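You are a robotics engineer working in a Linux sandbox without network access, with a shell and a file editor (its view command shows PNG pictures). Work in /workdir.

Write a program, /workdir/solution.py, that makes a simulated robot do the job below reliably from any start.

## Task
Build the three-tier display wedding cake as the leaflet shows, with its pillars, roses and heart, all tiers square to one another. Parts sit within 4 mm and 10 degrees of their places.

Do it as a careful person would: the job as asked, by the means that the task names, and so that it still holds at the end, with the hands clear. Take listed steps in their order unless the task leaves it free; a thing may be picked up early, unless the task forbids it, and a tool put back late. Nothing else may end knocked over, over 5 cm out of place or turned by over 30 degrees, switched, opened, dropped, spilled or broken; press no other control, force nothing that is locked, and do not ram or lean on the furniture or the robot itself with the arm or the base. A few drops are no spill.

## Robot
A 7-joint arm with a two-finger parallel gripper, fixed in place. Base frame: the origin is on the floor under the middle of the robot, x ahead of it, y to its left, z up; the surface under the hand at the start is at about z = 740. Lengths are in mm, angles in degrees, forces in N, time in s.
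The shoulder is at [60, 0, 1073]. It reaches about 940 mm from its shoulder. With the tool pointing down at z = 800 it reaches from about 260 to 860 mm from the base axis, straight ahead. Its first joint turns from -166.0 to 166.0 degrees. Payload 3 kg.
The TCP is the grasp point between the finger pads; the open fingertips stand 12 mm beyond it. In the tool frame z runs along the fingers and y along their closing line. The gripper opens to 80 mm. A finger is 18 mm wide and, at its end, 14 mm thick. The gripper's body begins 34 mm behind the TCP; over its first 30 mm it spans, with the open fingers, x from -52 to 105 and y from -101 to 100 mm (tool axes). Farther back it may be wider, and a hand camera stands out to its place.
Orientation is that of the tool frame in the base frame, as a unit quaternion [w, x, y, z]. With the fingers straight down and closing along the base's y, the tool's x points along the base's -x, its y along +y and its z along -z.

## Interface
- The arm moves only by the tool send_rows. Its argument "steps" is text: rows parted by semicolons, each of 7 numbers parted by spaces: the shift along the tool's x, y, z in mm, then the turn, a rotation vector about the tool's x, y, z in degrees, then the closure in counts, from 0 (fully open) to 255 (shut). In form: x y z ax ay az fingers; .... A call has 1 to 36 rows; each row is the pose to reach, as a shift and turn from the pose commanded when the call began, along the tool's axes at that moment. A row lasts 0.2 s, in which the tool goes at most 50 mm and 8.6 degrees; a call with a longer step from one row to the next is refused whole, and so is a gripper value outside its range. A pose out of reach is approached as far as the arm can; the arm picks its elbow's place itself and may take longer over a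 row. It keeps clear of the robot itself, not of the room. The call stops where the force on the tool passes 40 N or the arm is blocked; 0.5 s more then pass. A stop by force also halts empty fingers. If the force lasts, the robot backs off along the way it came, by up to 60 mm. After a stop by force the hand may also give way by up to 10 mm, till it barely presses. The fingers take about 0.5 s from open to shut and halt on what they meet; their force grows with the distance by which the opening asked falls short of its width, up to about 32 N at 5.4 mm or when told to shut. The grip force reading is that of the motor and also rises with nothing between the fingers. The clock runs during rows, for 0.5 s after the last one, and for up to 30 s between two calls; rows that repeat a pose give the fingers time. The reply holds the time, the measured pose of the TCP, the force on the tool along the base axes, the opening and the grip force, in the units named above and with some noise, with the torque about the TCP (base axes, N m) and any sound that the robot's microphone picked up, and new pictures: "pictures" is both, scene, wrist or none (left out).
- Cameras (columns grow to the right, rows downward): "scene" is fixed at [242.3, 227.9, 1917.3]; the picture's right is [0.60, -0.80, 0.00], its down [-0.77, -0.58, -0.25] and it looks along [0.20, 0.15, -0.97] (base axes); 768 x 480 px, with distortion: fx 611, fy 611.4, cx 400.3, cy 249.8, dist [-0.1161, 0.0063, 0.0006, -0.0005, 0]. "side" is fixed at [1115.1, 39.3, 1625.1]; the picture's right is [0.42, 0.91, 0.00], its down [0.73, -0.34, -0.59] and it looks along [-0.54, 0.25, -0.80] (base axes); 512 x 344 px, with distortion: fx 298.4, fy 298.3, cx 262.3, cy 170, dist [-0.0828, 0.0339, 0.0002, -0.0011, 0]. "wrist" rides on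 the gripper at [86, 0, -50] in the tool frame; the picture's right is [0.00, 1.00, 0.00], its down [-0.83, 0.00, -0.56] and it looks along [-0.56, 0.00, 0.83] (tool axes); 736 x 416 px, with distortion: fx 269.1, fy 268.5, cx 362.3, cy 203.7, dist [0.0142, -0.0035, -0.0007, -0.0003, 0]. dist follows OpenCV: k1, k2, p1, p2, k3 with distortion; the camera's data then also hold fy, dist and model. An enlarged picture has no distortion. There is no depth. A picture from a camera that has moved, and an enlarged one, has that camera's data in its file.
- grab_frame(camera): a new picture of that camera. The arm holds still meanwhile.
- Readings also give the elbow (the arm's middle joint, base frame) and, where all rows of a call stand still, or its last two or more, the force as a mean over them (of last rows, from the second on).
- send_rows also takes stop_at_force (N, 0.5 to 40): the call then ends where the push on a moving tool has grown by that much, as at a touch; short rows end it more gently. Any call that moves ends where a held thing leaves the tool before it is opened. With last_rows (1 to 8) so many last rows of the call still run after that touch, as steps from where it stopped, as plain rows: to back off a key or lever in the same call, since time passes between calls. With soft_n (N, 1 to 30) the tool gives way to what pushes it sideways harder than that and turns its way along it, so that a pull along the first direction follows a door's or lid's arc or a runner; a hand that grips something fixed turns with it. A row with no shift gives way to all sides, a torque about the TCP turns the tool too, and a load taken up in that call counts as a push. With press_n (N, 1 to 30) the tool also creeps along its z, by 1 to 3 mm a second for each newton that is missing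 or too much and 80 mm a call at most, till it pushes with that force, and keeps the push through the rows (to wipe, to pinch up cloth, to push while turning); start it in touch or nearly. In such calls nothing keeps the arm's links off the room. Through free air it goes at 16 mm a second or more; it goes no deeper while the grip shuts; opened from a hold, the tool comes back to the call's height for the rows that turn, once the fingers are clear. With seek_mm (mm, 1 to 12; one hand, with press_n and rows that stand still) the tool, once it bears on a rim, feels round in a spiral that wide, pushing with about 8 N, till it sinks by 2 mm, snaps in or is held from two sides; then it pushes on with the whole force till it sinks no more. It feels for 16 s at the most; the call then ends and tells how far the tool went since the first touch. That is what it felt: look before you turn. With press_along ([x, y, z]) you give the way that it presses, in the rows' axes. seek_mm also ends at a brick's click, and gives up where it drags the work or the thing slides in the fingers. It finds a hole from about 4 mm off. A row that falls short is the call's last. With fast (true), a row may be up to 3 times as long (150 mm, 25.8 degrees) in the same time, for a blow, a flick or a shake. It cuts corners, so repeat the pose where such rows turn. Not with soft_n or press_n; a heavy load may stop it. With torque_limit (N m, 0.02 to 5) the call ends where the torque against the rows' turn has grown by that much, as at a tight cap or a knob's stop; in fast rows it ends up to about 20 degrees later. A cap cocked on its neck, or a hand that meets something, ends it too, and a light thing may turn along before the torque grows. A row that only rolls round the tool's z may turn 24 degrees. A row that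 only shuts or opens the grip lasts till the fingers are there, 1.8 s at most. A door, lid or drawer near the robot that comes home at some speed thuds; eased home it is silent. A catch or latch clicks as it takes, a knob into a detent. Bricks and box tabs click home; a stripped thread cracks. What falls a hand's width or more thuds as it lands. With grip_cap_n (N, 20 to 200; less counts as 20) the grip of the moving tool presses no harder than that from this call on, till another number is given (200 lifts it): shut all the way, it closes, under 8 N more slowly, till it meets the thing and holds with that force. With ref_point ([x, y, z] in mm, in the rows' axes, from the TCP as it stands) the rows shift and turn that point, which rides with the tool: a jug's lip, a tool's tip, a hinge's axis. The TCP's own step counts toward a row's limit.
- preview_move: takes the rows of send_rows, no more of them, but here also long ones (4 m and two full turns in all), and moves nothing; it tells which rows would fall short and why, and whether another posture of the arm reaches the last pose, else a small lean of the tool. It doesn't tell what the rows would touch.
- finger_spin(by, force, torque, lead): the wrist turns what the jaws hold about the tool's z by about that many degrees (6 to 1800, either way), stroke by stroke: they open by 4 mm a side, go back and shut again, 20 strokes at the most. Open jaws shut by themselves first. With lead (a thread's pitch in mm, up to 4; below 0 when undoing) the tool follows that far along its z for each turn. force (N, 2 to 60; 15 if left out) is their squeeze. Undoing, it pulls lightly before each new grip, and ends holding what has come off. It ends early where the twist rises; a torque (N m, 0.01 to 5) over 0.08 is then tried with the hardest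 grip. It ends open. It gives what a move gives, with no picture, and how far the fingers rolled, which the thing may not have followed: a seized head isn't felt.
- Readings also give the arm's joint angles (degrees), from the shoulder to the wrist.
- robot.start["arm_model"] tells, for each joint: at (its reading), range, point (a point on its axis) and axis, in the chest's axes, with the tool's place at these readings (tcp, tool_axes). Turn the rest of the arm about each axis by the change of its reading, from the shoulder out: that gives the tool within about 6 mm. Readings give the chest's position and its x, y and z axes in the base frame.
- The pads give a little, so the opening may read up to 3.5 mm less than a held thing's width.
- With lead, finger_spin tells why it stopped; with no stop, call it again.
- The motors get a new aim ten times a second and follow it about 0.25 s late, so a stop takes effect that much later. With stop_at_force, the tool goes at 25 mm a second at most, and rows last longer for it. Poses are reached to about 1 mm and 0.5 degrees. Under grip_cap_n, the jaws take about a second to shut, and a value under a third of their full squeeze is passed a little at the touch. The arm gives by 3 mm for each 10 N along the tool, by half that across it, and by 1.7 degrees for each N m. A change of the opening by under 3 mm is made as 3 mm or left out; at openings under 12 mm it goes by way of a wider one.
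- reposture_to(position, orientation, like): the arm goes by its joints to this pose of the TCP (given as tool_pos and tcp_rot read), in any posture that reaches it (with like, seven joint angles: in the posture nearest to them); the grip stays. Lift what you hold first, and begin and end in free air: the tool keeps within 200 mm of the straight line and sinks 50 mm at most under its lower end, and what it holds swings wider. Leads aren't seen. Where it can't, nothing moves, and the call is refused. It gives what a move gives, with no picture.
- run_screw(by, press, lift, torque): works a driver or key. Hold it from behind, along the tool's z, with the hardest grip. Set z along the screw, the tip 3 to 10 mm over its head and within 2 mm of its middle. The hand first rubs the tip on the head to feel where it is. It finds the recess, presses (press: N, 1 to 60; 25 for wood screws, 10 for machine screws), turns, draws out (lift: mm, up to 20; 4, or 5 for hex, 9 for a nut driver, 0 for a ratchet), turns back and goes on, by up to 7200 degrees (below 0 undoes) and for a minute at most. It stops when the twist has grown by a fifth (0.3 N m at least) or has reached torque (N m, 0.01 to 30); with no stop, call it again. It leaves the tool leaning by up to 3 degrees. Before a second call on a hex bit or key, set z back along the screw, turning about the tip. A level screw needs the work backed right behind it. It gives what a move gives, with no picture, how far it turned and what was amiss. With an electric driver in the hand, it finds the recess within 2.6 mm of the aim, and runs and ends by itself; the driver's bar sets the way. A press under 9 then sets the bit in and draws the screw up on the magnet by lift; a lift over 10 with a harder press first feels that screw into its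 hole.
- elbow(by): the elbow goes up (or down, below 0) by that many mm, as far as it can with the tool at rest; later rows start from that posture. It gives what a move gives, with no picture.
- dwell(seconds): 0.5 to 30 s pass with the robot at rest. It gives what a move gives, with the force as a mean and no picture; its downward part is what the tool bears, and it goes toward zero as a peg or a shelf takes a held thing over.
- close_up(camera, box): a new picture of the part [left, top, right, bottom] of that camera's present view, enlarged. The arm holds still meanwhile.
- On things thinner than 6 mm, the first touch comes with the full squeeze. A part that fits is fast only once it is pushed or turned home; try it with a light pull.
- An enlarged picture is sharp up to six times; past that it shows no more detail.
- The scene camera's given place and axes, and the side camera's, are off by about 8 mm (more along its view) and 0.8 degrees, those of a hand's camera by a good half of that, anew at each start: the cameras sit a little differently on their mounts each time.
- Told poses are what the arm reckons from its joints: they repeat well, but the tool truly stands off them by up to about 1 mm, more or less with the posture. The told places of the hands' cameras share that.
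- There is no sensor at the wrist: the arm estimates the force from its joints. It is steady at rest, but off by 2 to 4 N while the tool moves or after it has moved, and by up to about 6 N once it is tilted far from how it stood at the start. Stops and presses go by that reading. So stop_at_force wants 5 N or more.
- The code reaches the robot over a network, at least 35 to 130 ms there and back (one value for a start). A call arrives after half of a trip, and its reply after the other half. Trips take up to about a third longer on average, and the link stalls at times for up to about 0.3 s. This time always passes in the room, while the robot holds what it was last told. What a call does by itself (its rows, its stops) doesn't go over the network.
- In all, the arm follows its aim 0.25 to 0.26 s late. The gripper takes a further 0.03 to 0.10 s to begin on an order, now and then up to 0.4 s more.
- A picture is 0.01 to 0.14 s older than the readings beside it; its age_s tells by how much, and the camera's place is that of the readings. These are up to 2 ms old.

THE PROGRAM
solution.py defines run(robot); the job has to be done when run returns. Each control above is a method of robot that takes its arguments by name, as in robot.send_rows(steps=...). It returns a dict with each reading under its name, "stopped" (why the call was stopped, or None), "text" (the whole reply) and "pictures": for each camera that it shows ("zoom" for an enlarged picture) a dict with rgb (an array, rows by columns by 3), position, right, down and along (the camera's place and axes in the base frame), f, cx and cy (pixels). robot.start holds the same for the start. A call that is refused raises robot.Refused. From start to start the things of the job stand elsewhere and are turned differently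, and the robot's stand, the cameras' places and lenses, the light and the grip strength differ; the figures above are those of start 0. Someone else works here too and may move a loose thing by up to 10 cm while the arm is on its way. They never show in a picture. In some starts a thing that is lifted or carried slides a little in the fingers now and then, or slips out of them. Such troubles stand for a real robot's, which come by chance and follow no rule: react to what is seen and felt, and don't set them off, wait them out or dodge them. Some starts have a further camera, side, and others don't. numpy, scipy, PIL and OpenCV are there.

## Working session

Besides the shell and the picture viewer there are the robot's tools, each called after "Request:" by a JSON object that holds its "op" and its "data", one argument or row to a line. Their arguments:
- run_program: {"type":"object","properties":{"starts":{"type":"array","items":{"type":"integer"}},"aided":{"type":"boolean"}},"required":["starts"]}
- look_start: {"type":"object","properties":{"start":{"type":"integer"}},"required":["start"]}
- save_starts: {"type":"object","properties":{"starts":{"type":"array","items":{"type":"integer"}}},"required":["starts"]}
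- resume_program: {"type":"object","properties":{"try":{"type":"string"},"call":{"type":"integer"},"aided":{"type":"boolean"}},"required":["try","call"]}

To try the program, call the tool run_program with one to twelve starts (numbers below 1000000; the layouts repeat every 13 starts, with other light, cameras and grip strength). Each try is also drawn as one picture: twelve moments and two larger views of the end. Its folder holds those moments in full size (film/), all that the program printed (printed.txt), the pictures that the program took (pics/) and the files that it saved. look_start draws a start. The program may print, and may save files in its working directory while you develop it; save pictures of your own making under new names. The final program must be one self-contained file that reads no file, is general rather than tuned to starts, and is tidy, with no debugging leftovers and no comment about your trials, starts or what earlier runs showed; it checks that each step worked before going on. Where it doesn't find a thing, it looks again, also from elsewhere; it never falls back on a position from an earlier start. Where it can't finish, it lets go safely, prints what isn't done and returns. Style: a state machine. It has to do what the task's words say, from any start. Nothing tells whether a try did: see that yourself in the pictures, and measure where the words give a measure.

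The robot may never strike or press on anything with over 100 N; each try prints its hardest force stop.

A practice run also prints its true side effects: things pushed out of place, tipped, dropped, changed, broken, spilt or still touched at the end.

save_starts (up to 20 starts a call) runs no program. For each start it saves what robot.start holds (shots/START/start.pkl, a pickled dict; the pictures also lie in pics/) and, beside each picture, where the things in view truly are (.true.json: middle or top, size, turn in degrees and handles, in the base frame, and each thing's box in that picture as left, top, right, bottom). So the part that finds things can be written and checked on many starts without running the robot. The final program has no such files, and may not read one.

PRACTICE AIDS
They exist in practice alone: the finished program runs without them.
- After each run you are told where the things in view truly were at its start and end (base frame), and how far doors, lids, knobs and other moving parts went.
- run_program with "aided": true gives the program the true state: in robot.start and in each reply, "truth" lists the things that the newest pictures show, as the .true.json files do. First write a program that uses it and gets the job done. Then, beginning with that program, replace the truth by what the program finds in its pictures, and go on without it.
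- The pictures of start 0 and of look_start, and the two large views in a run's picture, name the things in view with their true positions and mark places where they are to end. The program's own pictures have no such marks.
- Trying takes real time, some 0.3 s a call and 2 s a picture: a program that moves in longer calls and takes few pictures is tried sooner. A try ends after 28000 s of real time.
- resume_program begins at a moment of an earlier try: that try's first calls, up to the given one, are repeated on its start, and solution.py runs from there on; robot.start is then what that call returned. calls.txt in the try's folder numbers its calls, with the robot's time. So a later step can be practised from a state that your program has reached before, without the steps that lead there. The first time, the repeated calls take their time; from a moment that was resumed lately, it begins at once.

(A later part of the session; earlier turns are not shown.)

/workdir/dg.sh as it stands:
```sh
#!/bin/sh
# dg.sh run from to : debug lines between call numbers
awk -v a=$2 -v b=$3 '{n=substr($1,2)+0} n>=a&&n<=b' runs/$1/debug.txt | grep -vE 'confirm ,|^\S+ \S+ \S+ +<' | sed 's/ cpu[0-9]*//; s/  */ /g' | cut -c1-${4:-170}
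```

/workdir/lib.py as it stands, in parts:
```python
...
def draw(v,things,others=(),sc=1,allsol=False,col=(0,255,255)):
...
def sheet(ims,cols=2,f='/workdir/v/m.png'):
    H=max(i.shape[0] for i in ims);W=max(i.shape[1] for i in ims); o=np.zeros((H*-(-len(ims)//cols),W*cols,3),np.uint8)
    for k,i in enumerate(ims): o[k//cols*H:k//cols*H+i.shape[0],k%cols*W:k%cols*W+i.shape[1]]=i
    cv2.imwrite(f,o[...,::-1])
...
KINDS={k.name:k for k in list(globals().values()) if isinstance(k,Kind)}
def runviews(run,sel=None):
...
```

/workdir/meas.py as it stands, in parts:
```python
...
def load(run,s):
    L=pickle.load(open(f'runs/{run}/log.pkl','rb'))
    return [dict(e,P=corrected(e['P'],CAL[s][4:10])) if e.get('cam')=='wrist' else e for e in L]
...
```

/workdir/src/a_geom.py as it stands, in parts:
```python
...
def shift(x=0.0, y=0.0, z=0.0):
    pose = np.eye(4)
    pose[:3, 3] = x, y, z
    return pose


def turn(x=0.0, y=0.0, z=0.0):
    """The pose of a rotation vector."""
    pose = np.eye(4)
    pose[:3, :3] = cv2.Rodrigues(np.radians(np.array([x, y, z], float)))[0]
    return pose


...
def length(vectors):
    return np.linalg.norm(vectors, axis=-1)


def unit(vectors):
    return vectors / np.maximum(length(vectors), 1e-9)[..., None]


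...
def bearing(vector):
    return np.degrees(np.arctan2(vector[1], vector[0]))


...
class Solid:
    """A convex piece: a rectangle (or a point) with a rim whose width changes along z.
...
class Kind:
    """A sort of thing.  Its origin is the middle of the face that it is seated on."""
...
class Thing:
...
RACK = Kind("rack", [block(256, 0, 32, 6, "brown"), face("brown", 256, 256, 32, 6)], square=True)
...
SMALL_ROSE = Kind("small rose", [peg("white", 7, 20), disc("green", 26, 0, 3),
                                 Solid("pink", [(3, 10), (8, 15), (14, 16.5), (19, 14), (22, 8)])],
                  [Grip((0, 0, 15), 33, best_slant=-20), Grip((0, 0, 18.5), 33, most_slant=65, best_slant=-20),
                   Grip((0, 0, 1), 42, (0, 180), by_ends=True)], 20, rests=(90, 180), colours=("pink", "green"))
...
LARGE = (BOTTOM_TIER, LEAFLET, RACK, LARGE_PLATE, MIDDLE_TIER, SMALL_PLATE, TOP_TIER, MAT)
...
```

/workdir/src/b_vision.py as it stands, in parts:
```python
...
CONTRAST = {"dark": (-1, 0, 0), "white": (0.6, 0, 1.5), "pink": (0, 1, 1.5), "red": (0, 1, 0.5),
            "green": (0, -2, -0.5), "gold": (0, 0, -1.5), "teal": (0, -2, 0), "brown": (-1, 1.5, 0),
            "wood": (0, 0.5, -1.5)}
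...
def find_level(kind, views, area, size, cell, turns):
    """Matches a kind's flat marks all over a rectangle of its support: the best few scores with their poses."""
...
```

```bash
cd /workdir; ./dg.sh 015_start47 180 345 175 | grep -v "fit small rose \[v[0-9]*\] hand share 0.[0-8]" | cut -c1-175 | sed 's/the force on the tool changed by as much as was.\{0,5\}/touch/; s/send_rows stopped in //' | head -90
```

```text
[180 v54] fit small rose [v53] share 1.00 d [ 0.38 0.17 -0.2 ] [-0. 0.15 0.05]
[180 v54] == grasp 
[184 v54] opening 31.4 hold [13.73 -0.03 12.99] [-0.82 0. -0.57]
[184 v54] == lift 
[186 v55] fit small rose [v54] hand share 0.90 d [-0.22 -0.7 0.15] [ 0.08 -0.97 -0.1 ]
[186 v55] fit small rose [v54] hand share 1.00 d [-0.01 -0.78 0.05] [-0.15 2.32 0.12]
[186 v55] == carry 
[187 v55] placing [354.45 274.47 832.94 40.89 -19.88 64.23] cost 2.0 seat(bottom tier,(0, -72, 74))
[187 v55] == set_down 
[189 v57] fit small rose [v55] hand share 1.00 d [-0.2 0.22 0.17] [-0.29 0.04 0.23]
[189 v57] fit bottom tier [v55, v56] share 1.00 d [-0.7 0.35 0.77] [-0.25 -0.02 0.94]
[189 v57] seat seen off by [ 0.19 -0.26 0.99]
[194 v57] settle miss [ 0.21 -0.75 -0.18] [-0.2 -0.26 -0. ]
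[195 v57] STOP row 5: touch [354.7, 273.6, 853.2] [1.1, -0.2, 0.0]
[198 v59] fit small rose [v57] hand share 1.00 d [-0.18 -0.04 -0.05] [-0.18 0.59 0.13]
[198 v59] fit bottom tier [v57, v58] share 0.99 d [-0.69 0.22 0.77] [-0.26 -0.03 1.12]
[198 v59] seat seen off by [ 0.36 -0.53 0.99]
[203 v59] settle miss [-0.15 0.67 -0.42] [ 0.23 -0.13 -0.1 ]
[204 v59] STOP row 5: touch [355.4, 274.7, 853.0] [-0.2, -2.2, 1.0]
[207 v61] fit small rose [v59] hand share 1.00 d [-0.21 -0.22 -0.15] [-0.22 0.48 0.19]
[207 v61] fit bottom tier [v59, v60] share 1.00 d [-0.55 0.16 0.73] [-0.26 -0.04 1.11]
[207 v61] seat seen off by [ 0.48 -0.57 0.94]
[212 v61] settle miss [-0.21 0.45 1.03] [0.16 0.15 0.13]
[213 v61] STOP row 6: touch [356.5, 277.1, 851.1] [0.5, 0.4, 2.6]
[214 v61] STOP row 5: touch [356.2, 277.5, 850.7] [0.2, -0.8, 0.3]
[217 v63] fit small rose [v61] hand share 0.99 d [-0.24 -0.03 -0.45] [-0.31 0.47 0.26]
[217 v63] fit bottom tier [v61, v62] share 0.99 d [-0.75 0.31 0.6 ] [-0.24 -0.04 1.13]
[217 v63] seat seen off by [ 0.3 -0.45 0.8 ]
[222 v63] settle miss [ 0.62 -0.22 0.15] [-0.06 0.1 0.02]
[223 v63] STOP row 4: touch [353.4, 271.2, 852.7] [-0.1, -1.7, 1.3]
[226 v65] fit small rose [v63] hand share 1.00 d [-0.3 -0.13 -0.94] [-0.3 0.65 0.24]
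[226 v65] fit bottom tier [v63, v64] share 0.98 d [-0.72 0.19 0.67] [-0.22 -0.03 1.16]
[226 v65] seat seen off by [ 0.37 -0.61 0.86]
[231 v65] settle miss [-0.25 -0.73 0.13] [-0.09 -0.09 0.04]
[232 v65] STOP row 5: touch [353.1, 275.8, 852.5] [0.6, -1.9, -1.2]
[235 v67] fit small rose [v65] hand share 1.00 d [-0.35 -0.16 -1.08] [-0.22 0.37 0.18]
[235 v67] fit bottom tier [v65, v66] share 1.00 d [-0.58 0.08 0.76] [-0.26 -0.06 1.04]
[235 v67] seat seen off by [ 0.38 -0.59 0.97]
[240 v67] settle miss [ 0.75 0.13 -0.59] [ 0.05 -0.05 -0.23]
[241 v67] STOP row 5: touch [356.6, 273.9, 852.1] [-0.9, -2.1, -0.4]
[244 v69] fit small rose [v67] hand share 1.00 d [-0.39 -0.09 -1.43] [-0.32 0.36 0.28]
[244 v69] fit bottom tier [v67, v68] share 0.99 d [-0.73 0.37 0.68] [-0.22 -0.04 1.21]
[244 v69] seat seen off by [ 0.4 -0.46 0.86]
[249 v69] settle miss [-0.43 -0.76 -0.28] [-0.1 0.39 0.2 ]
[250 v69] STOP row 9: touch [357.7, 280.5, 843.8] [-1.9, -2.3, -0.1]
[251 v69] STOP row 5: touch [357.7, 280.4, 843.7] [-0.6, -1.4, 1.8]
[252 v69] TROUBLE Trouble('the small rose did not come to rest in its place')
[252 v69] == recover 
[253 v69] == carry 
[256 v69] placing [ 62.78 517.81 789. -45.85 -0.12 -89.15] cost 13.8 seat(rack,(-96, -96, 32))
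[256 v69] == set_down 
[258 v71] fit small rose [v69] hand share 0.92 d [-0.25 0.06 -1.61] [-0.39 1.61 0.37]
[258 v71] fit rack [v69, v70] share 0.87 d [-2.44 -1.22 -0.11] [0.15 0.13 1.23]
[258 v71] seat seen off by [-2.34 -4.18 0.2 ]
[261 v71] STOP row 5: touch [60.6, 513.3, 809.5] [-4.1, 1.4, -0.6]
[264 v73] fit small rose [v71] hand share 0.97 d [-0.12 0.26 -1.26] [-0.34 2.12 0.32]
[264 v73] fit rack [v71, v72] share 0.89 d [-2.63 -1.54 -0.15] [0.17 0.17 1.3 ]
[264 v73] seat seen off by [-2.51 -4.66 0.26]
[269 v73] settle miss [-0.01 0.4 0.2 ] [0.33 0.11 0.15]
[270 v73] STOP row 5: touch [60.7, 512.3, 808.5] [-3.8, -0.5, -0.1]
[273 v75] fit small rose [v73] hand share 0.90 d [-0.18 -0.09 -1.51] [-0.32 1.91 0.32]
[273 v75] fit small rose [v73] hand share 0.93 d [ 0.2 0.16 -1.26] [-0.31 4.36 0.17]
[273 v75] fit small rose [v73] hand share 0.95 d [-0.22 -0.12 -0.78] [-0.09 -0.23 0.17]
[273 v75] fit rack [v73, v74] share 0.88 d [-2.9 -1.18 0.05] [0.14 0.18 1.33]
[273 v75] seat seen off by [-2.77 -4.37 0.47]
[273 v75] left 31.7 [ 0.01 1.71 -31.66] [-3.5 2.3 -1.1] 31.4
[273 v75] == carry 
[275 v75] placing [-40.51 558.74 758.9 0. 32.76 0.35] cost 3.6 None
[275 v75] == set_down 
[277 v77] fit small rose [v75] hand share 0.95 d [-0.16 -0.03 -1. ] [-0.32 1.89 0.27]
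[282 v77] settle miss [ 0.19 0.24 -0.11] [ 0.3 0.13 -0.14]
[283 v77] STOP row 4: touch [-39.6, 558.7, 760.4] [-1.6, -1.7, 1.8]
[283 v77] left 1.8 [-0.91 0.04 -1.81] [-1.6 -1.7 1.8] 31.4
[283 v77] == release 
[285 v77] == verify 
[293 v80] fit small rose [v77, v78, v79] share 0.77 d [-0.78 0.77 1.65] [-2.33 4.6 -0.12]
[293 v80] fit small rose [v77, v78, v79] share 0.77 d [0.02 0. 0.05] [ 0.58 0.12 -0. ]
[293 v80] locate , <small rose [-57.26 557.96 753.87] yaw -178.6 tilt 79.9> -> True
[293 v80] == choose 
[293 v80] == locate <small rose [ 541.29 -104.35 757.02] yaw 7.7 tilt 84.4>
[302 v83] fit small rose [v80, v81, v82] share 0.93 d [ 0.07 0.1 -0.28] [1.6 1.01 0.1 ]
[302 v83] fit small rose [v80, v81, v82] share 0.93 d [ 0. -0.01 0.01] [-0.9 -0.64 -0.13]
[302 v83] locate , <small rose [ 541.29 -104.35 757.02] yaw 7.7 tilt 84.4> -> True
[302 v83] pick [556.99 -94.53 758.55 -15.51 24.97 31.84] cost 1.0 grip (0, 0, 18.5)
[302 v83] == approach 
[305 v84] fit small rose [v83] share 0.99 d [ 0.66 0.22 -0.22] [-0.11 0.17 -0.32]
[305 v84] == grasp 
[308 v84] opening 31.4 hold [15.3 0.1 10.67] [-0.82 -0.01 -0.57]
[308 v84] == lift 
[310 v85] fit small rose [v84] hand share 0.97 d [-0.25 -0.48 0.16] [ 0.08 -0.83 -0.13]
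```

```bash
cd /workdir; ./dg.sh 015_start47 320 384 175 | cut -c1-175 | sed 's/the force on the tool changed by as much as was.\{0,5\}/touch/; s/send_rows stopped in //' | head -50;  cat > t.py <<'E'
from lib import *
V,L=runviews('015_start47',[77,78,79,88,89,90,91,104,105,106,107,187])
ims=[cv2.resize(draw(v,[t for t in v.things if t.kind is SMALL_ROSE],v.things),None,fx=.62,fy=.62,interpolation=cv2.INTER_AREA) for v in V]
sheet(ims,3)
E
python3 t.py
```

```text
[320 v87] STOP row 14: touch[355.9, 276.3, 833.3] [-0.8, -2.6, 1.4]
[320 v87] left 0.5 [ 0.07 -0.09 -0.5 ] [-0.8 -2.6 1.4] 31.4
[320 v87] == release 
[322 v87] == verify 
[323 v88] fit small rose [v87] share 0.95 d [-0.76 -0.06 -0.01] [-0.06 -0.13 0.34]
[323 v88] seated [-0.53 -0.54 -0.01] 0.14081347707201475
[323 v88] == choose 
[323 v88] == locate <small rose [-58.05 558.73 755.6 ] yaw 159.2 tilt 84.5>
[331 v91] fit small rose [v88, v89, v90] share 0.95 d [0.1 0.19 1.77] [-1.22 5.08 -0.14]
[331 v91] fit small rose [v88, v89, v90] share 0.94 d [0.01 0.01 0.02] [-2.7 0.09 0.1 ]
[331 v91] locate , <small rose [-58.05 558.73 755.6 ] yaw 159.2 tilt 84.5> -> True
[331 v91] pick [-39.45 558.81 760.6 0.2 34.55 -0.34] cost 1.9 grip (0, 0, 18.5)
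[331 v91] == approach 
[335 v92] fit small rose [v91] share 0.00 d [0.01 0.33 0.01] [0. 0.01 0. ]
[335 v92] TROUBLE Trouble('the small rose has moved')
[335 v92] == recover 
[336 v92] == survey 
[358 v101] spots , small rose, [v92, v93, v94, v95, v96, v97, v98] -> [[ 44.18 566.56 750.12], [431.94 451.47 760.26], [409.27 468.39 775.26], [ 66.85 549.64 781.29]]
[364 v104] find_loose small rose, [v101, v102, v103], .., [ 0.12 -0.17], [ 44.18 566.56 750.12] -> [[ 53.5 576.13 753.97] yaw -125.9 tilt 68.7, 0.63, 0.89]
[364 v104] inspect , small rose, [ 44.18 566.56 750.12] -> <small rose [ 53.5 576.13 753.97] yaw -125.9 tilt 68.7>
[364 v104] == foresee 
[364 v104] == choose 
[364 v104] == locate <small rose [ 53.5 576.13 753.97] yaw -125.9 tilt 68.7>
[371 v107] fit small rose [v104, v105, v106] share 0.94 d [0.43 0.02 0.13] [-1.89 -0.83 0.26]
[371 v107] fit small rose [v104, v105, v106] share 0.94 d [ 0.02 -0.03 0.11] [ 0.62 0.73 -0.24]
[371 v107] locate , <small rose [ 53.5 576.13 753.97] yaw -125.9 tilt 68.7> -> True
[371 v107] pick [ 53.34 575.43 763.47 -3.17 -3.87 140.72] cost 5.0 grip (0, 0, 1)
[371 v107] == approach 
[375 v108] fit small rose [v107] share 0.94 d [ 0.03 0.31 -0.16] [-0.24 0.3 0.51]
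[375 v108] == grasp 
[381 v108] settle miss [-0.08 -0.03 -0.6 ] [ 0.15 -0.04 -0.01]
[382 v108] STOP row 1: the force on the tool passed its limit at 40 N (the [53.4, 576.0, 764.1] [-0.6, -2.1, -0.9]
[382 v108] TROUBLE Trouble('the small rose is not in the fingers')
[382 v108] == recover 
[384 v108] == survey 
```

View /workdir/v/m.png

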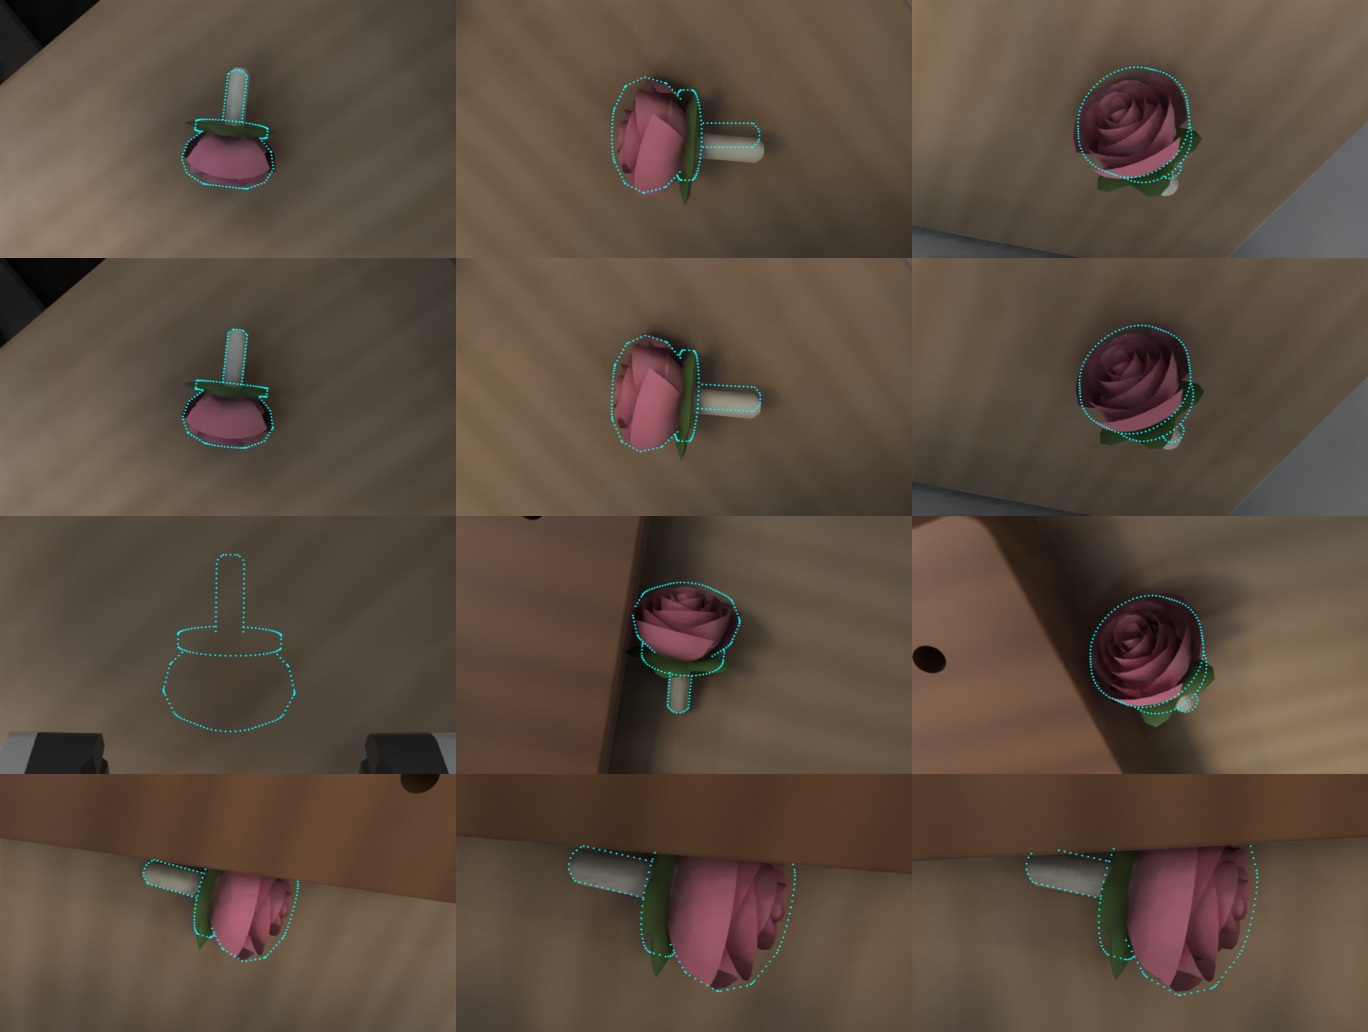

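```bash
cd /workdir; ./dg.sh 015_start45 60 125 175 | grep -E "pick|opening|STOP|placing|locate" | cut -c1-150| head -12; echo; ./dg.sh 015_start47 384 520 175 | grep -E "pick|opening|STOP|placing" | cut -c1-150; cat > t.py <<'E'
from lib import *
V,L=runviews('015_start48',[96,97,98])
V2,L=runviews('015_start48',[0,1,2,8,9,10])
ims=[cv2.resize(draw(v,[t for t in v.things if t.kind is SMALL_ROSE],v.things),None,fx=.62,fy=.62,interpolation=cv2.INTER_AREA) for v in V+V2]
sheet(ims,3)
E
python3 t.py;  ./dg.sh 015_start48 0 70 175 | grep -E "spots|inspect|loose"; ./dg.sh 015_start48 255 272 175
```

```text
[65 v26] locate , <small rose [268.56 593.1 752.29] yaw -63.3 tilt 69.9> -> True
[65 v26] pick [275.83 581.33 766.11 -5.66 -3.74 123.47] cost 3.3 grip (0, 0, 15)
[72 v27] opening 31.4 hold [-15.75 -0.16 11.41] [ 0.99 0.01 -0.17]
[75 v28] placing [-42.69 551.08 765.73 5.02 -8.7 31.15] cost 2.3 None
[83 v30] STOP send_rows stopped in row 6: the force on the tool changed by as much as was aske [-43.1, 550.5, 763.9] [-1.5, -0.1, 1.8]
[92 v33] locate , <small rose [-27.02 559.05 756.42] yaw 130.8 tilt 90.1> -> True
[92 v33] == locate <small rose [201.9 522.89 756.36] yaw -125.4 tilt 89.5>
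[99 v36] locate , <small rose [201.9 522.89 756.36] yaw -125.4 tilt 89.5> -> True
[99 v36] pick [211.86 511.66 764.65 -12.5 -11.26 132.02] cost 1.8 grip (0, 0, 15)
[105 v37] opening 31.4 hold [-16.9 -0.06 3.37] [0.97 0. 0.26]
[108 v38] placing [580.19 -68.88 764.79 -13.86 8. 61.04] cost 2.6 None
[115 v40] STOP send_rows stopped in row 5: the force on the tool changed by as much as was aske [580.8, -68.6, 764.7] [-0.3, 0.7, 0.4]

[416 v123] pick [ 57.26 579.78 763.5 -3.21 -3.83 140.04] cost 6.7 grip (0, 0, 1)
[464 v139] pick [ 60.49 583.63 762.04 -6.49 -7.6 139.5 ] cost 8.5 grip (0, 0, 1)
[474 v140] STOP send_rows stopped in row 1: the force on the tool passed its limit at 40 N (the [60.1, 584.3, 764.0] [-3.9, -2.2, 3.7]
[509 v155] pick [ 63.95 587.16 761.99 -6.98 -7.16 135.76] cost 8.5 grip (0, 0, 1)
[36 v14] spots , small rose, [v0, v1, v2, v8, v9, v10, v11] -> [[-28.66 630.64 750.78], [258.4 420.39 765.87], [ -5.93 613.82 782.79], [407.8 497.74 760.95], [250.19 377.91 79
[42 v17] find_loose small rose, [v14, v15, v16], .., [ 0.14 -0.17], [-28.66 630.64 750.78] -> [[-52.12 631.68 759.19] yaw 166.3 tilt 77.7, -0.69, 0.09]
[42 v17] inspect , small rose, [-28.66 630.64 750.78] -> None
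[49 v20] find_loose small rose, [v17, v18, v19], .., [ 0.14 -0.17], [258.4 420.39 765.87] -> [[249.9 433.08 755.92] yaw 62.9 tilt 90.3, 0.56, 0.95]
[49 v20] inspect , small rose, [258.4 420.39 765.87] -> <small rose [249.9 433.08 755.92] yaw 62.9 tilt 90.3>
[55 v23] find_loose small rose, [v20, v21, v22], .., [ 0.14 -0.17], [ -5.93 613.82 782.79] -> [[ 13.68 602.97 770.7 ] yaw -174.5 tilt 161.3, -0.81, 0.09]
[55 v23] inspect , small rose, [ -5.93 613.82 782.79] -> None
[62 v26] find_loose small rose, [v23, v24, v25], .., [ 0.14 -0.17], [407.8 497.74 760.95] -> [[392.94 477.21 762.42] yaw 8.8 tilt 115.4, -0.03, 0.29]
[62 v26] inspect , small rose, [407.8 497.74 760.95] -> None
[68 v29] find_loose small rose, [v26, v27, v28], .., [ 0.14 -0.17], [250.19 377.91 792.95] -> [[273.44 367.13 797.53] yaw -54.1 tilt 48.7, -0.24, 0.34]
[68 v29] inspect , small rose, [250.19 377.91 792.95] -> None
[256 v82] fit small rose [v79, v80, v81] share 0.89 d [ 0.12 0.03 -2.12] [ 3.61 -4.34 -0.69]
[256 v82] fit small rose [v79, v80, v81] share 0.88 d [0.04 0.03 0.1 ] [ 0.49 -0.55 0.01]
[256 v82] locate , <small rose [ 627.19 -154.29 758.38] yaw -59.3 tilt 89.4> -> True
[256 v82] pick [ 643.34 -145.25 761.15 -21.47 38.22 29.33] cost 1.7 grip (0, 0, 18.5)
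[256 v82] == approach 
[259 v83] fit small rose [v82] share 0.95 d [ 0.59 0.63 -0.2 ] [ 0.24 -0.44 0.13]
[259 v83] == grasp 
[266 v83] opening 31.3 hold [ 9.74 -0.01 16.38] [-0.64 0. -0.77]
[266 v83] == lift 
[268 v84] fit small rose [v83] hand share 0.99 d [-0.03 -0.22 0.63] [ 0.12 -1.68 -0.1 ]
[268 v84] == carry 
[269 v84] STOP send_rows stopped in row 19: the held thing left the tool; the commanded pose is [516.0, 89.1, 902.9] [-0.1, -1.0, -2.1]
[269 v84] TROUBLE Trouble('the arm was stopped on its way')
[269 v84] == recover 
[271 v84] == survey 
```

View /workdir/v/m.png

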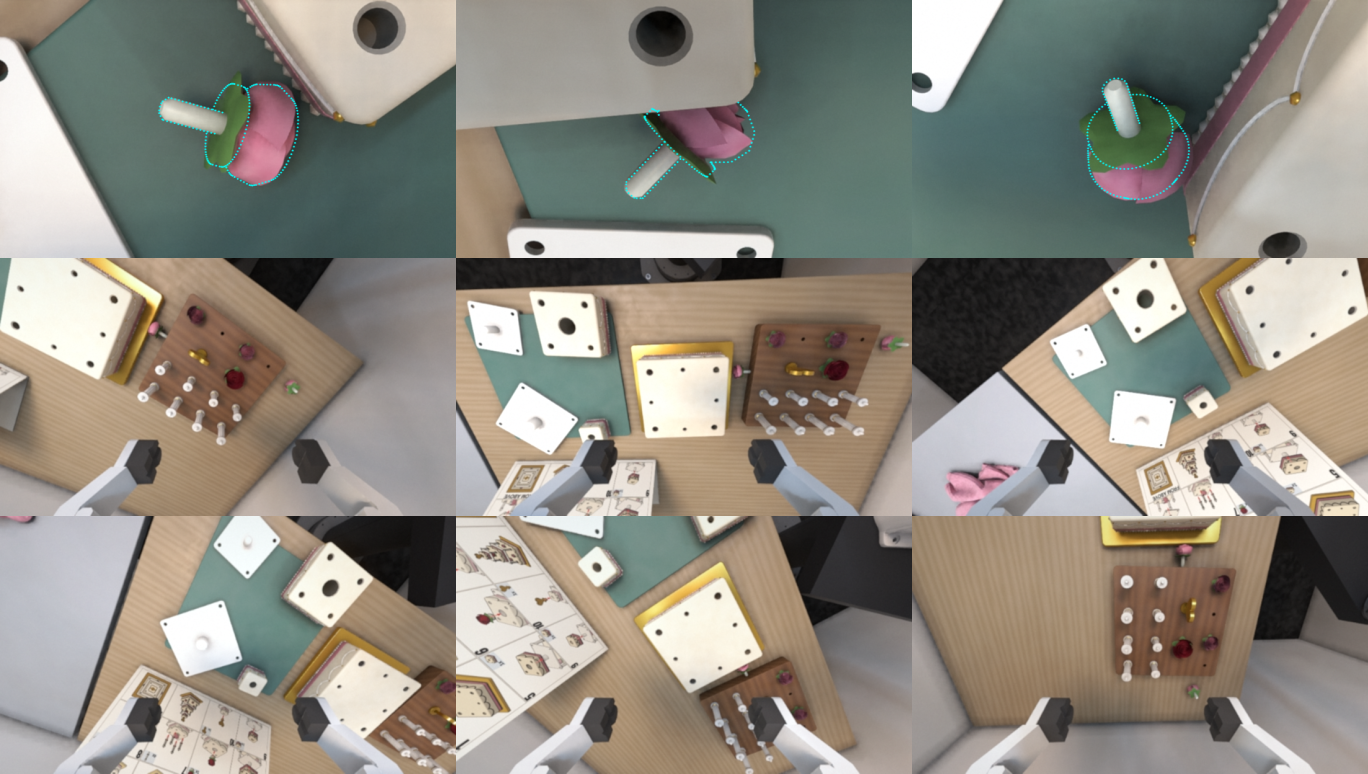

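```bash
cd /workdir; grep -E "find_large" runs/015_start50/debug.txt | cut -c1-60,100-220 | grep -v True | head; grep -h "grip (0, 0, 1)\|grip (0, 0, 7)\|grip (0, 0, 17)" runs/01*/debug.txt -l; ./dg.sh 015_start48 179 235 175 | grep -E "inspect"; ./dg.sh 015_start49 150 330 150 | grep -E "== locate|hand share|STOP|opening|placing|seen off" | sed 's/the force on the tool changed by as much as was.\{0,5\}/touch/; s/send_rows stopped in //' | tail -52 | head -40; cat > t.py <<'E'
from lib import *
V,L=runviews('015_start50',[0,1,2,8,9,10])
T=[Thing(KINDS[n],P) for n,P in [e for e in L['views'] if e['tag']=='locate'][0]['things']]
ims=[cv2.resize(draw(v,[t for t in T if t.kind in LARGE],T),None,fx=.62,fy=.62,interpolation=cv2.INTER_AREA) for v in V]
sheet(ims,3)
E
python3 t.py
```

```text
[31 v11 cpu6] find_large , leaflet, [v0, v1, v2, v8, v9, v10
[31 v11 cpu6] find_large , rack, [v0, v1, v2, v8, v9, v10] -
[31 v11 cpu8] find_large , large plate, [v0, v1, v2, v8, v9,
[31 v11 cpu9] find_large , middle tier, [v0, v1, v2, v8, v9,
[31 v11 cpu10] find_large , small plate, [v0, v1, v2, v8, v9
[31 v11 cpu11] find_large , top tier, [v0, v1, v2, v8, v9, v
[31 v11 cpu12] find_large , mat, [v0, v1, v2, v8, v9, v10] -
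[179 v80 cpu63] find_large , rack, [v74, v75, v76, v77, v78,
[290 v134 cpu103] find_large , rack, [v128, v129, v130, v131
runs/013_start0/debug.txt
runs/014_start26/debug.txt
runs/015_start47/debug.txt
[210 v69] inspect , small rose, [-88.12 638.74 750.77] -> <small rose [-89.12 645.6 763.01] yaw 150.8 tilt 179.0>
[286 v76] fit long pillar [v74] hand share 0.32 d [ 0.05 -0.18 1.27] [ 0.84 -2.83 -0.34]
[286 v76] fit long pillar [v74] hand share 0.66 d [ 0.03 -0.08 -1.29] [ 0.68 -2.23 -0.07]
[286 v76] fit long pillar [v74] hand share 0.37 d [-0.01 -0.79 0.05] [ 0.17 -0.22 -0.07]
[286 v76] fit long pillar [v74] hand share 0.37 d [-0.01 -0.03 -0.38] [-0.19 0.17 0.08]
[286 v76] fit long pillar [v74] hand share 0.33 d [ 0.04 0.14 -0.63] [0.48 1.19 0.1 ]
[286 v76] fit long pillar [v74] hand share 0.30 d [-0.39 0.12 -1.54] [ 0.29 0.03 -0.07]
[286 v76] fit long pillar [v74] hand share 0.44 d [ 0. -0.25 -0.22] [0.2 1.02 0.03]
[286 v76] fit long pillar [v74] hand share 0.37 d [ 0.12 -0.47 -0.18] [ 0.55 -3.11 0.12]
[286 v76] fit long pillar [v74] hand share 0.30 d [-0.08 -0.08 0.07] [0.03 0.26 0.07]
[286 v76] fit long pillar [v74] hand share 0.29 d [ 0.01 -0.2 0.24] [0.33 0.77 0.07]
[286 v76] fit long pillar [v74] hand share 0.25 d [-0.09 0.14 0.63] [ 0.32 -0.35 -0.08]
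[286 v76] seat seen off by [ 0.61 0.46 -0.02]
[290 v76] STOP row 19: touch[524.5, 540.5, 872.3] [-0.7, 0.3, 0.1]
[293 v77] == locate <long pillar [324.31 722.57 772.17] yaw -35.4 tilt 0.8>
[303 v78] opening 20.0 hold [-0.13 -0.07 59.28] [ 0.01 0. -1. ]
[305 v79] fit long pillar [v78] hand share 0.90 d [-0.36 0.13 -0.23] [0.97 0.42 0.06]
[305 v79] fit long pillar [v78] hand share 0.49 d [-0.25 0.28 -1.58] [1. 2.18 0.29]
[305 v79] fit long pillar [v78] hand share 0.49 d [-0.04 0.1 0.31] [ 0.21 -3.75 -0.11]
[305 v79] fit long pillar [v78] hand share 0.53 d [-0.26 0.41 -1.41] [0.81 1.28 0.38]
[305 v79] fit long pillar [v78] hand share 0.42 d [0.12 0.31 1.02] [-0.16 -1.8 0. ]
[305 v79] fit long pillar [v78] hand share 0.67 d [ 0.01 -0.07 -2. ] [ 0.8 -1.98 0.22]
[305 v79] fit long pillar [v78] hand share 0.38 d [ 0.12 -0.35 -0.32] [ 0.83 -0.16 0.07]
[305 v79] fit long pillar [v78] hand share 0.35 d [-0.16 -0.06 -0.34] [ 0.01 -0.43 -0.11]
[305 v79] fit long pillar [v78] hand share 0.36 d [-0.12 -0.46 -0.35] [0.31 0.63 0.15]
[305 v79] fit long pillar [v78] hand share 0.46 d [-0.33 0.13 -1.83] [-0.5 -0.41 0.22]
[305 v79] fit long pillar [v78] hand share 0.39 d [ 0.16 -0.24 0.02] [ 0.53 -0.2 0.13]
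[305 v79] fit long pillar [v78] hand share 0.38 d [-0.09 -0.15 -0.37] [-0.25 -0.59 -0.13]
[305 v79] fit long pillar [v78] hand share 0.33 d [-0.08 -0.21 -0.17] [ 0.09 -0.37 -0.06]
[305 v79] fit long pillar [v78] hand share 0.34 d [ 0.03 -0.25 0.02] [0.43 1.18 0.19]
[305 v79] fit long pillar [v78] hand share 0.24 d [-0.03 -0.12 0.17] [-0.53 -0.04 0.28]
[306 v79] placing [422.46 445.21 873.3 0.81 0.69 43.03] cost 0.0 seat(bottom tier,(-69, -69, 74))
[308 v81] fit long pillar [v79] hand share 0.84 d [-0.38 0.07 -0.31] [1.09 0.2 0.02]
[308 v81] fit long pillar [v79] hand share 0.62 d [-0.31 0.19 -1.49] [ 0.32 -0.13 0.05]
[308 v81] fit long pillar [v79] hand share 0.55 d [-0.17 -0. 0.22] [ 0.51 -4.42 -0.23]
[308 v81] fit long pillar [v79] hand share 0.52 d [-0.25 0.16 -1.61] [-0.37 2.17 -0.2 ]
[308 v81] fit long pillar [v79] hand share 0.39 d [-0.07 0.17 0.79] [-0.07 -4.44 -0.06]
[308 v81] fit long pillar [v79] hand share 0.59 d [0.17 0.23 0.1 ] [ 1.3 -2.71 0.15]
[308 v81] fit long pillar [v79] hand share 0.51 d [0.15 0.37 0.32] [ 0.74 -1.02 0.22]
[308 v81] fit long pillar [v79] hand share 0.37 d [-0.08 -0.05 0.08] [ 0.47 0.6 -0.24]
[308 v81] fit long pillar [v79] hand share 0.35 d [0.01 0.36 0.5 ] [1.26 0.46 0.56]
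```

View /workdir/v/m.png

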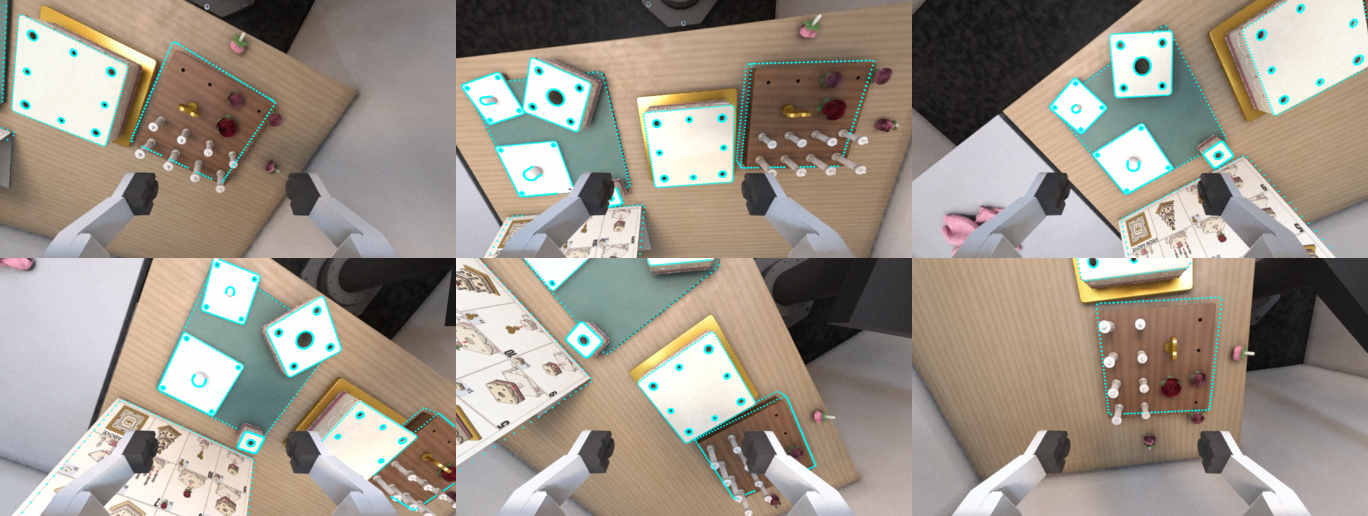

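```bash
cd /workdir; grep -E "confirm , <rack|find_large , rack|<rack" runs/015_start50/debug.txt | cut -c1-130 | head -8; cat > t.py <<'E'
from lib import *
V,L=runviews('015_start50',[11,12,13,80,81,82,134,135,136])
ims=[cv2.resize(draw(v,[t for t in v.things if t.kind in LARGE],v.things),None,fx=.62,fy=.62,interpolation=cv2.INTER_AREA) for v in V]
sheet(ims,3)
E
python3 t.py
```

```text
[31 v11 cpu6] find_large , rack, [v0, v1, v2, v8, v9, v10] -> True
[37 v14 cpu12] confirm , <rack [302.71 560.23 740.12] yaw -48.2 tilt 0.0>, [v11, v12, v13], [4, 4, 0.15, 0.03, 0.03, 3], [12, 6, 3
[179 v80 cpu63] find_large , rack, [v74, v75, v76, v77, v78, v79] -> True
[185 v83 cpu65] confirm , <rack [264.52 603.25 739.88] yaw -48.5 tilt 0.0>, [v80, v81, v82], [4, 4, 0.15, 0.03, 0.03, 3], [12, 6, 
[290 v134 cpu103] find_large , rack, [v128, v129, v130, v131, v132, v133] -> True
[296 v137 cpu104] confirm , <rack [275.06 577.99 740.23] yaw -49.7 tilt 0.0>, [v134, v135, v136], [4, 4, 0.15, 0.03, 0.03, 3], [12
[308 v143 cpu121]       <rack [275.83 581.07 739.65] yaw -49.9 tilt 0.0> None
```

View /workdir/v/m.png

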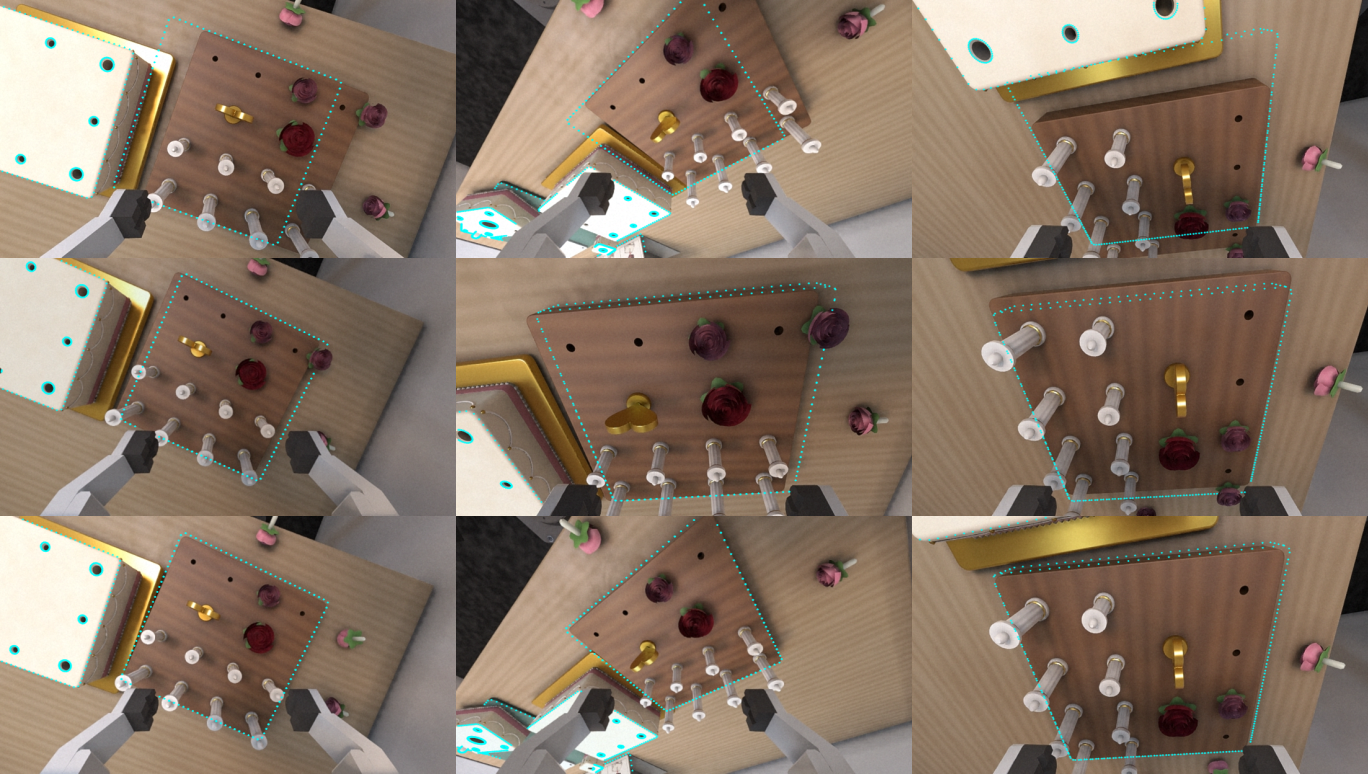

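```bash
cd /workdir; cat > rackdata.py <<'E'
from lib import *
import re
def true_rack(n):
    J=json.load(open(glob.glob(f'/workdir/shots/{n%13}/pics/*scene*.true.json')[0])); J=J if isinstance(J,list) else J['things']
    lp=np.array([t['middle'] for t in J if t['name']=='long pillar']); sp=np.array([t['middle'] for t in J if t['name']=='short pillar'])
    y=unit((lp.mean(0)-sp.mean(0))*[1,1,0]); return shift(*(lp.mean(0)-96*y)[:2],740)@turn(z=bearing(y)-90)
def surveys():
    for d in sorted(glob.glob('/workdir/runs/01[145]_*')):
        r=d.split('/')[-1]
        if r in('011_start10','015_start44'): continue
        V,L=runviews(r,[0,1,2,8,9,10,11,12,13])
        yield r,V[:6],V[6:],V[-1].things,true_rack(int(r.split('start')[1]))
E
cat > t.py <<'E'
from rackdata import *
ROW=Kind('row',[Solid('white',[(94,10.5)],frame=shift(x,96)) for x in (-96,-32,32,96)])
for r,V,C,T,P in surveys():
    table=T[0].pose; out=r
    for c in ((-1,1.5,0),(-.3,3,0),(0,3,0)):
        CONTRAST['brown']=c
        F=find_level(RACK,V,table,(1200,720),2.5,np.arange(-45,45,3))
        out+=' | '+' '.join('%.2f:%.0f'%(s,length(p[:2,3]-P[:2,3])) for s,p in F[:2])
    F=find_level(ROW,V,table,(1200,720),2.5,np.arange(0,360,3))
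    out+=' || '+' '.join('%.2f:%.0f'%(s,length(p[:2,3]-P[:2,3])) for s,p in F[:4])
    print(out)
E
python3 t.py
```

```text
Traceback (most recent call last):
  File "/workdir/t.py", line 3, in <module>
    for r,V,C,T,P in surveys():
                     ~~~~~~~^^
  File "/workdir/rackdata.py", line 12, in surveys
    yield r,V[:6],V[6:],V[-1].things,true_rack(int(r.split('start')[1]))
                                     ~~~~~~~~~^^^^^^^^^^^^^^^^^^^^^^^^^^
  File "/workdir/rackdata.py", line 5, in true_rack
    lp=np.array([t['middle'] for t in J if t['name']=='long pillar']); sp=np.array([t['middle'] for t in J if t['name']=='short pillar'])
                 ~^^^^^^^^^^
KeyError: 'middle'
```

```bash
cd /workdir; head -c 700 shots/5/pics/*scene*.true.json
```

```text
{"time_s": 0.0, "things": [{"name": "bottom tier", "centre": [415.0, 330.0, 777.0], "size": [240.0, 240.0, 74.0], "yaw": -45.0, "tilt": 0, "foot_top_z": [740.0, 814.0], "box": [372, 255, 480, 306]}, {"name": "small sugar rose", "centre": [51.0, 509.0, 773.0], "size": [33.0, 33.0, 42.0], "yaw": -48.0, "tilt": 0, "foot_top_z": [752.0, 794.0], "box": [207, 318, 227, 337]}, {"name": "long pillar", "centre": [193.0, 638.0, 795.0], "size": [21.0, 21.0, 96.0], "yaw": -48.0, "tilt": 0, "foot_top_z": [747.0, 843.0], "box": [204, 216, 224, 237]}, {"name": "short pillar", "centre": [146.0, 595.0, 790.0], "size": [19.0, 19.0, 77.0], "yaw": -48.0, "tilt": 0, "foot_top_z": [752.0, 829.0], "box": [206, 252
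```

```bash
cd /workdir; sed -i "s/t\['middle'\]/t['centre']/g" rackdata.py; python3 t.py
```

```text
011_start0 | 0.41:5 0.39:43 | 0.48:5 0.39:43 | 0.49:5 0.37:43 || 0.72:192 0.72:2 0.52:203 0.52:65
011_start1 | 0.36:13 0.36:48 | 0.40:6 0.35:48 | 0.41:6 0.32:48 || 0.73:1 0.72:194 0.54:61 0.54:201
011_start11 | 0.41:22 0.40:44 | 0.47:4 0.39:22 | 0.50:4 0.35:47 || 0.73:2 0.73:193 0.55:202 0.55:63
011_start12 | 0.38:2 0.36:49 | 0.43:7 0.34:22 | 0.44:7 0.32:39 || 0.73:2 0.73:194 0.55:63 0.55:203
011_start2 | 0.42:2 0.35:59 | 0.48:6 0.37:9 | 0.50:4 0.32:44 || 0.72:2 0.72:195 0.53:66 0.53:203
011_start4 | 0.39:8 0.38:58 | 0.48:6 0.35:9 | 0.49:6 0.33:43 || 0.74:192 0.74:1 0.55:203 0.55:202
011_start5 | 0.45:2 0.37:34 | 0.51:7 0.37:9 | 0.51:4 0.33:47 || 0.74:192 0.74:2 0.57:201 0.57:64
011_start6 | 0.42:5 0.40:45 | 0.51:5 0.40:42 | 0.52:3 0.37:42 || 0.72:191 0.72:1 0.52:202 0.52:65
011_start7 | 0.45:8 0.40:41 | 0.52:6 0.41:41 | 0.53:6 0.38:41 || 0.72:191 0.72:2 0.54:202 0.54:66
011_start8 | 0.45:2 0.37:50 | 0.48:2 0.36:45 | 0.50:3 0.33:45 || 0.73:1 0.72:192 0.52:200 0.52:68
011_start9 | 0.39:4 0.36:11 | 0.46:2 0.35:37 | 0.48:2 0.33:37 || 0.71:1 0.70:191 0.54:202 0.54:63
014_start26 | 0.41:5 0.38:42 | 0.47:5 0.37:42 | 0.48:5 0.34:42 || 0.71:3 0.71:190 0.54:202 0.53:68
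014_start27 | 0.35:6 0.34:49 | 0.40:6 0.33:21 | 0.41:6 0.31:21 || 0.75:191 0.75:2 0.55:203 0.54:66
014_start28 | 0.40:9 0.36:6 | 0.45:3 0.32:12 | 0.45:1 0.30:43 || 0.66:190 0.66:3 0.50:200 0.50:64
014_start30 | 0.40:8 0.38:58 | 0.48:8 0.36:8 | 0.50:8 0.34:28 || 0.71:1 0.71:194 0.53:205 0.53:65
014_start32 | 0.42:47 0.41:5 | 0.50:7 0.41:47 | 0.52:7 0.38:44 || 0.73:192 0.73:2 0.54:203 0.54:64
014_start38 | 0.38:11 0.35:5 | 0.45:4 0.34:13 | 0.46:2 0.31:17 || 0.73:191 0.72:1 0.56:66 0.56:201
015_start45 | 0.43:7 0.42:42 | 0.52:5 0.42:45 | 0.54:5 0.39:45 || 0.73:190 0.73:0 0.54:200 0.54:65
015_start46 | 0.41:7 0.38:11 | 0.48:5 0.35:55 | 0.50:5 0.35:20 || 0.74:1 0.73:191 0.56:203 0.55:65
015_start47 | 0.42:1 0.36:25 | 0.47:5 0.35:10 | 0.47:5 0.32:44 || 0.71:189 0.71:3 0.52:199 0.51:63
015_start48 | 0.46:2 0.40:39 | 0.52:4 0.39:39 | 0.52:4 0.35:39 || 0.70:2 0.70:188 0.53:66 0.52:201
015_start49 | 0.42:4 0.35:12 | 0.50:4 0.33:24 | 0.51:4 0.31:24 || 0.74:191 0.74:2 0.57:201 0.57:64
015_start50 | 0.41:45 0.39:20 | 0.45:5 0.39:45 | 0.48:5 0.36:47 || 0.73:2 0.72:192 0.55:201 0.55:63
```

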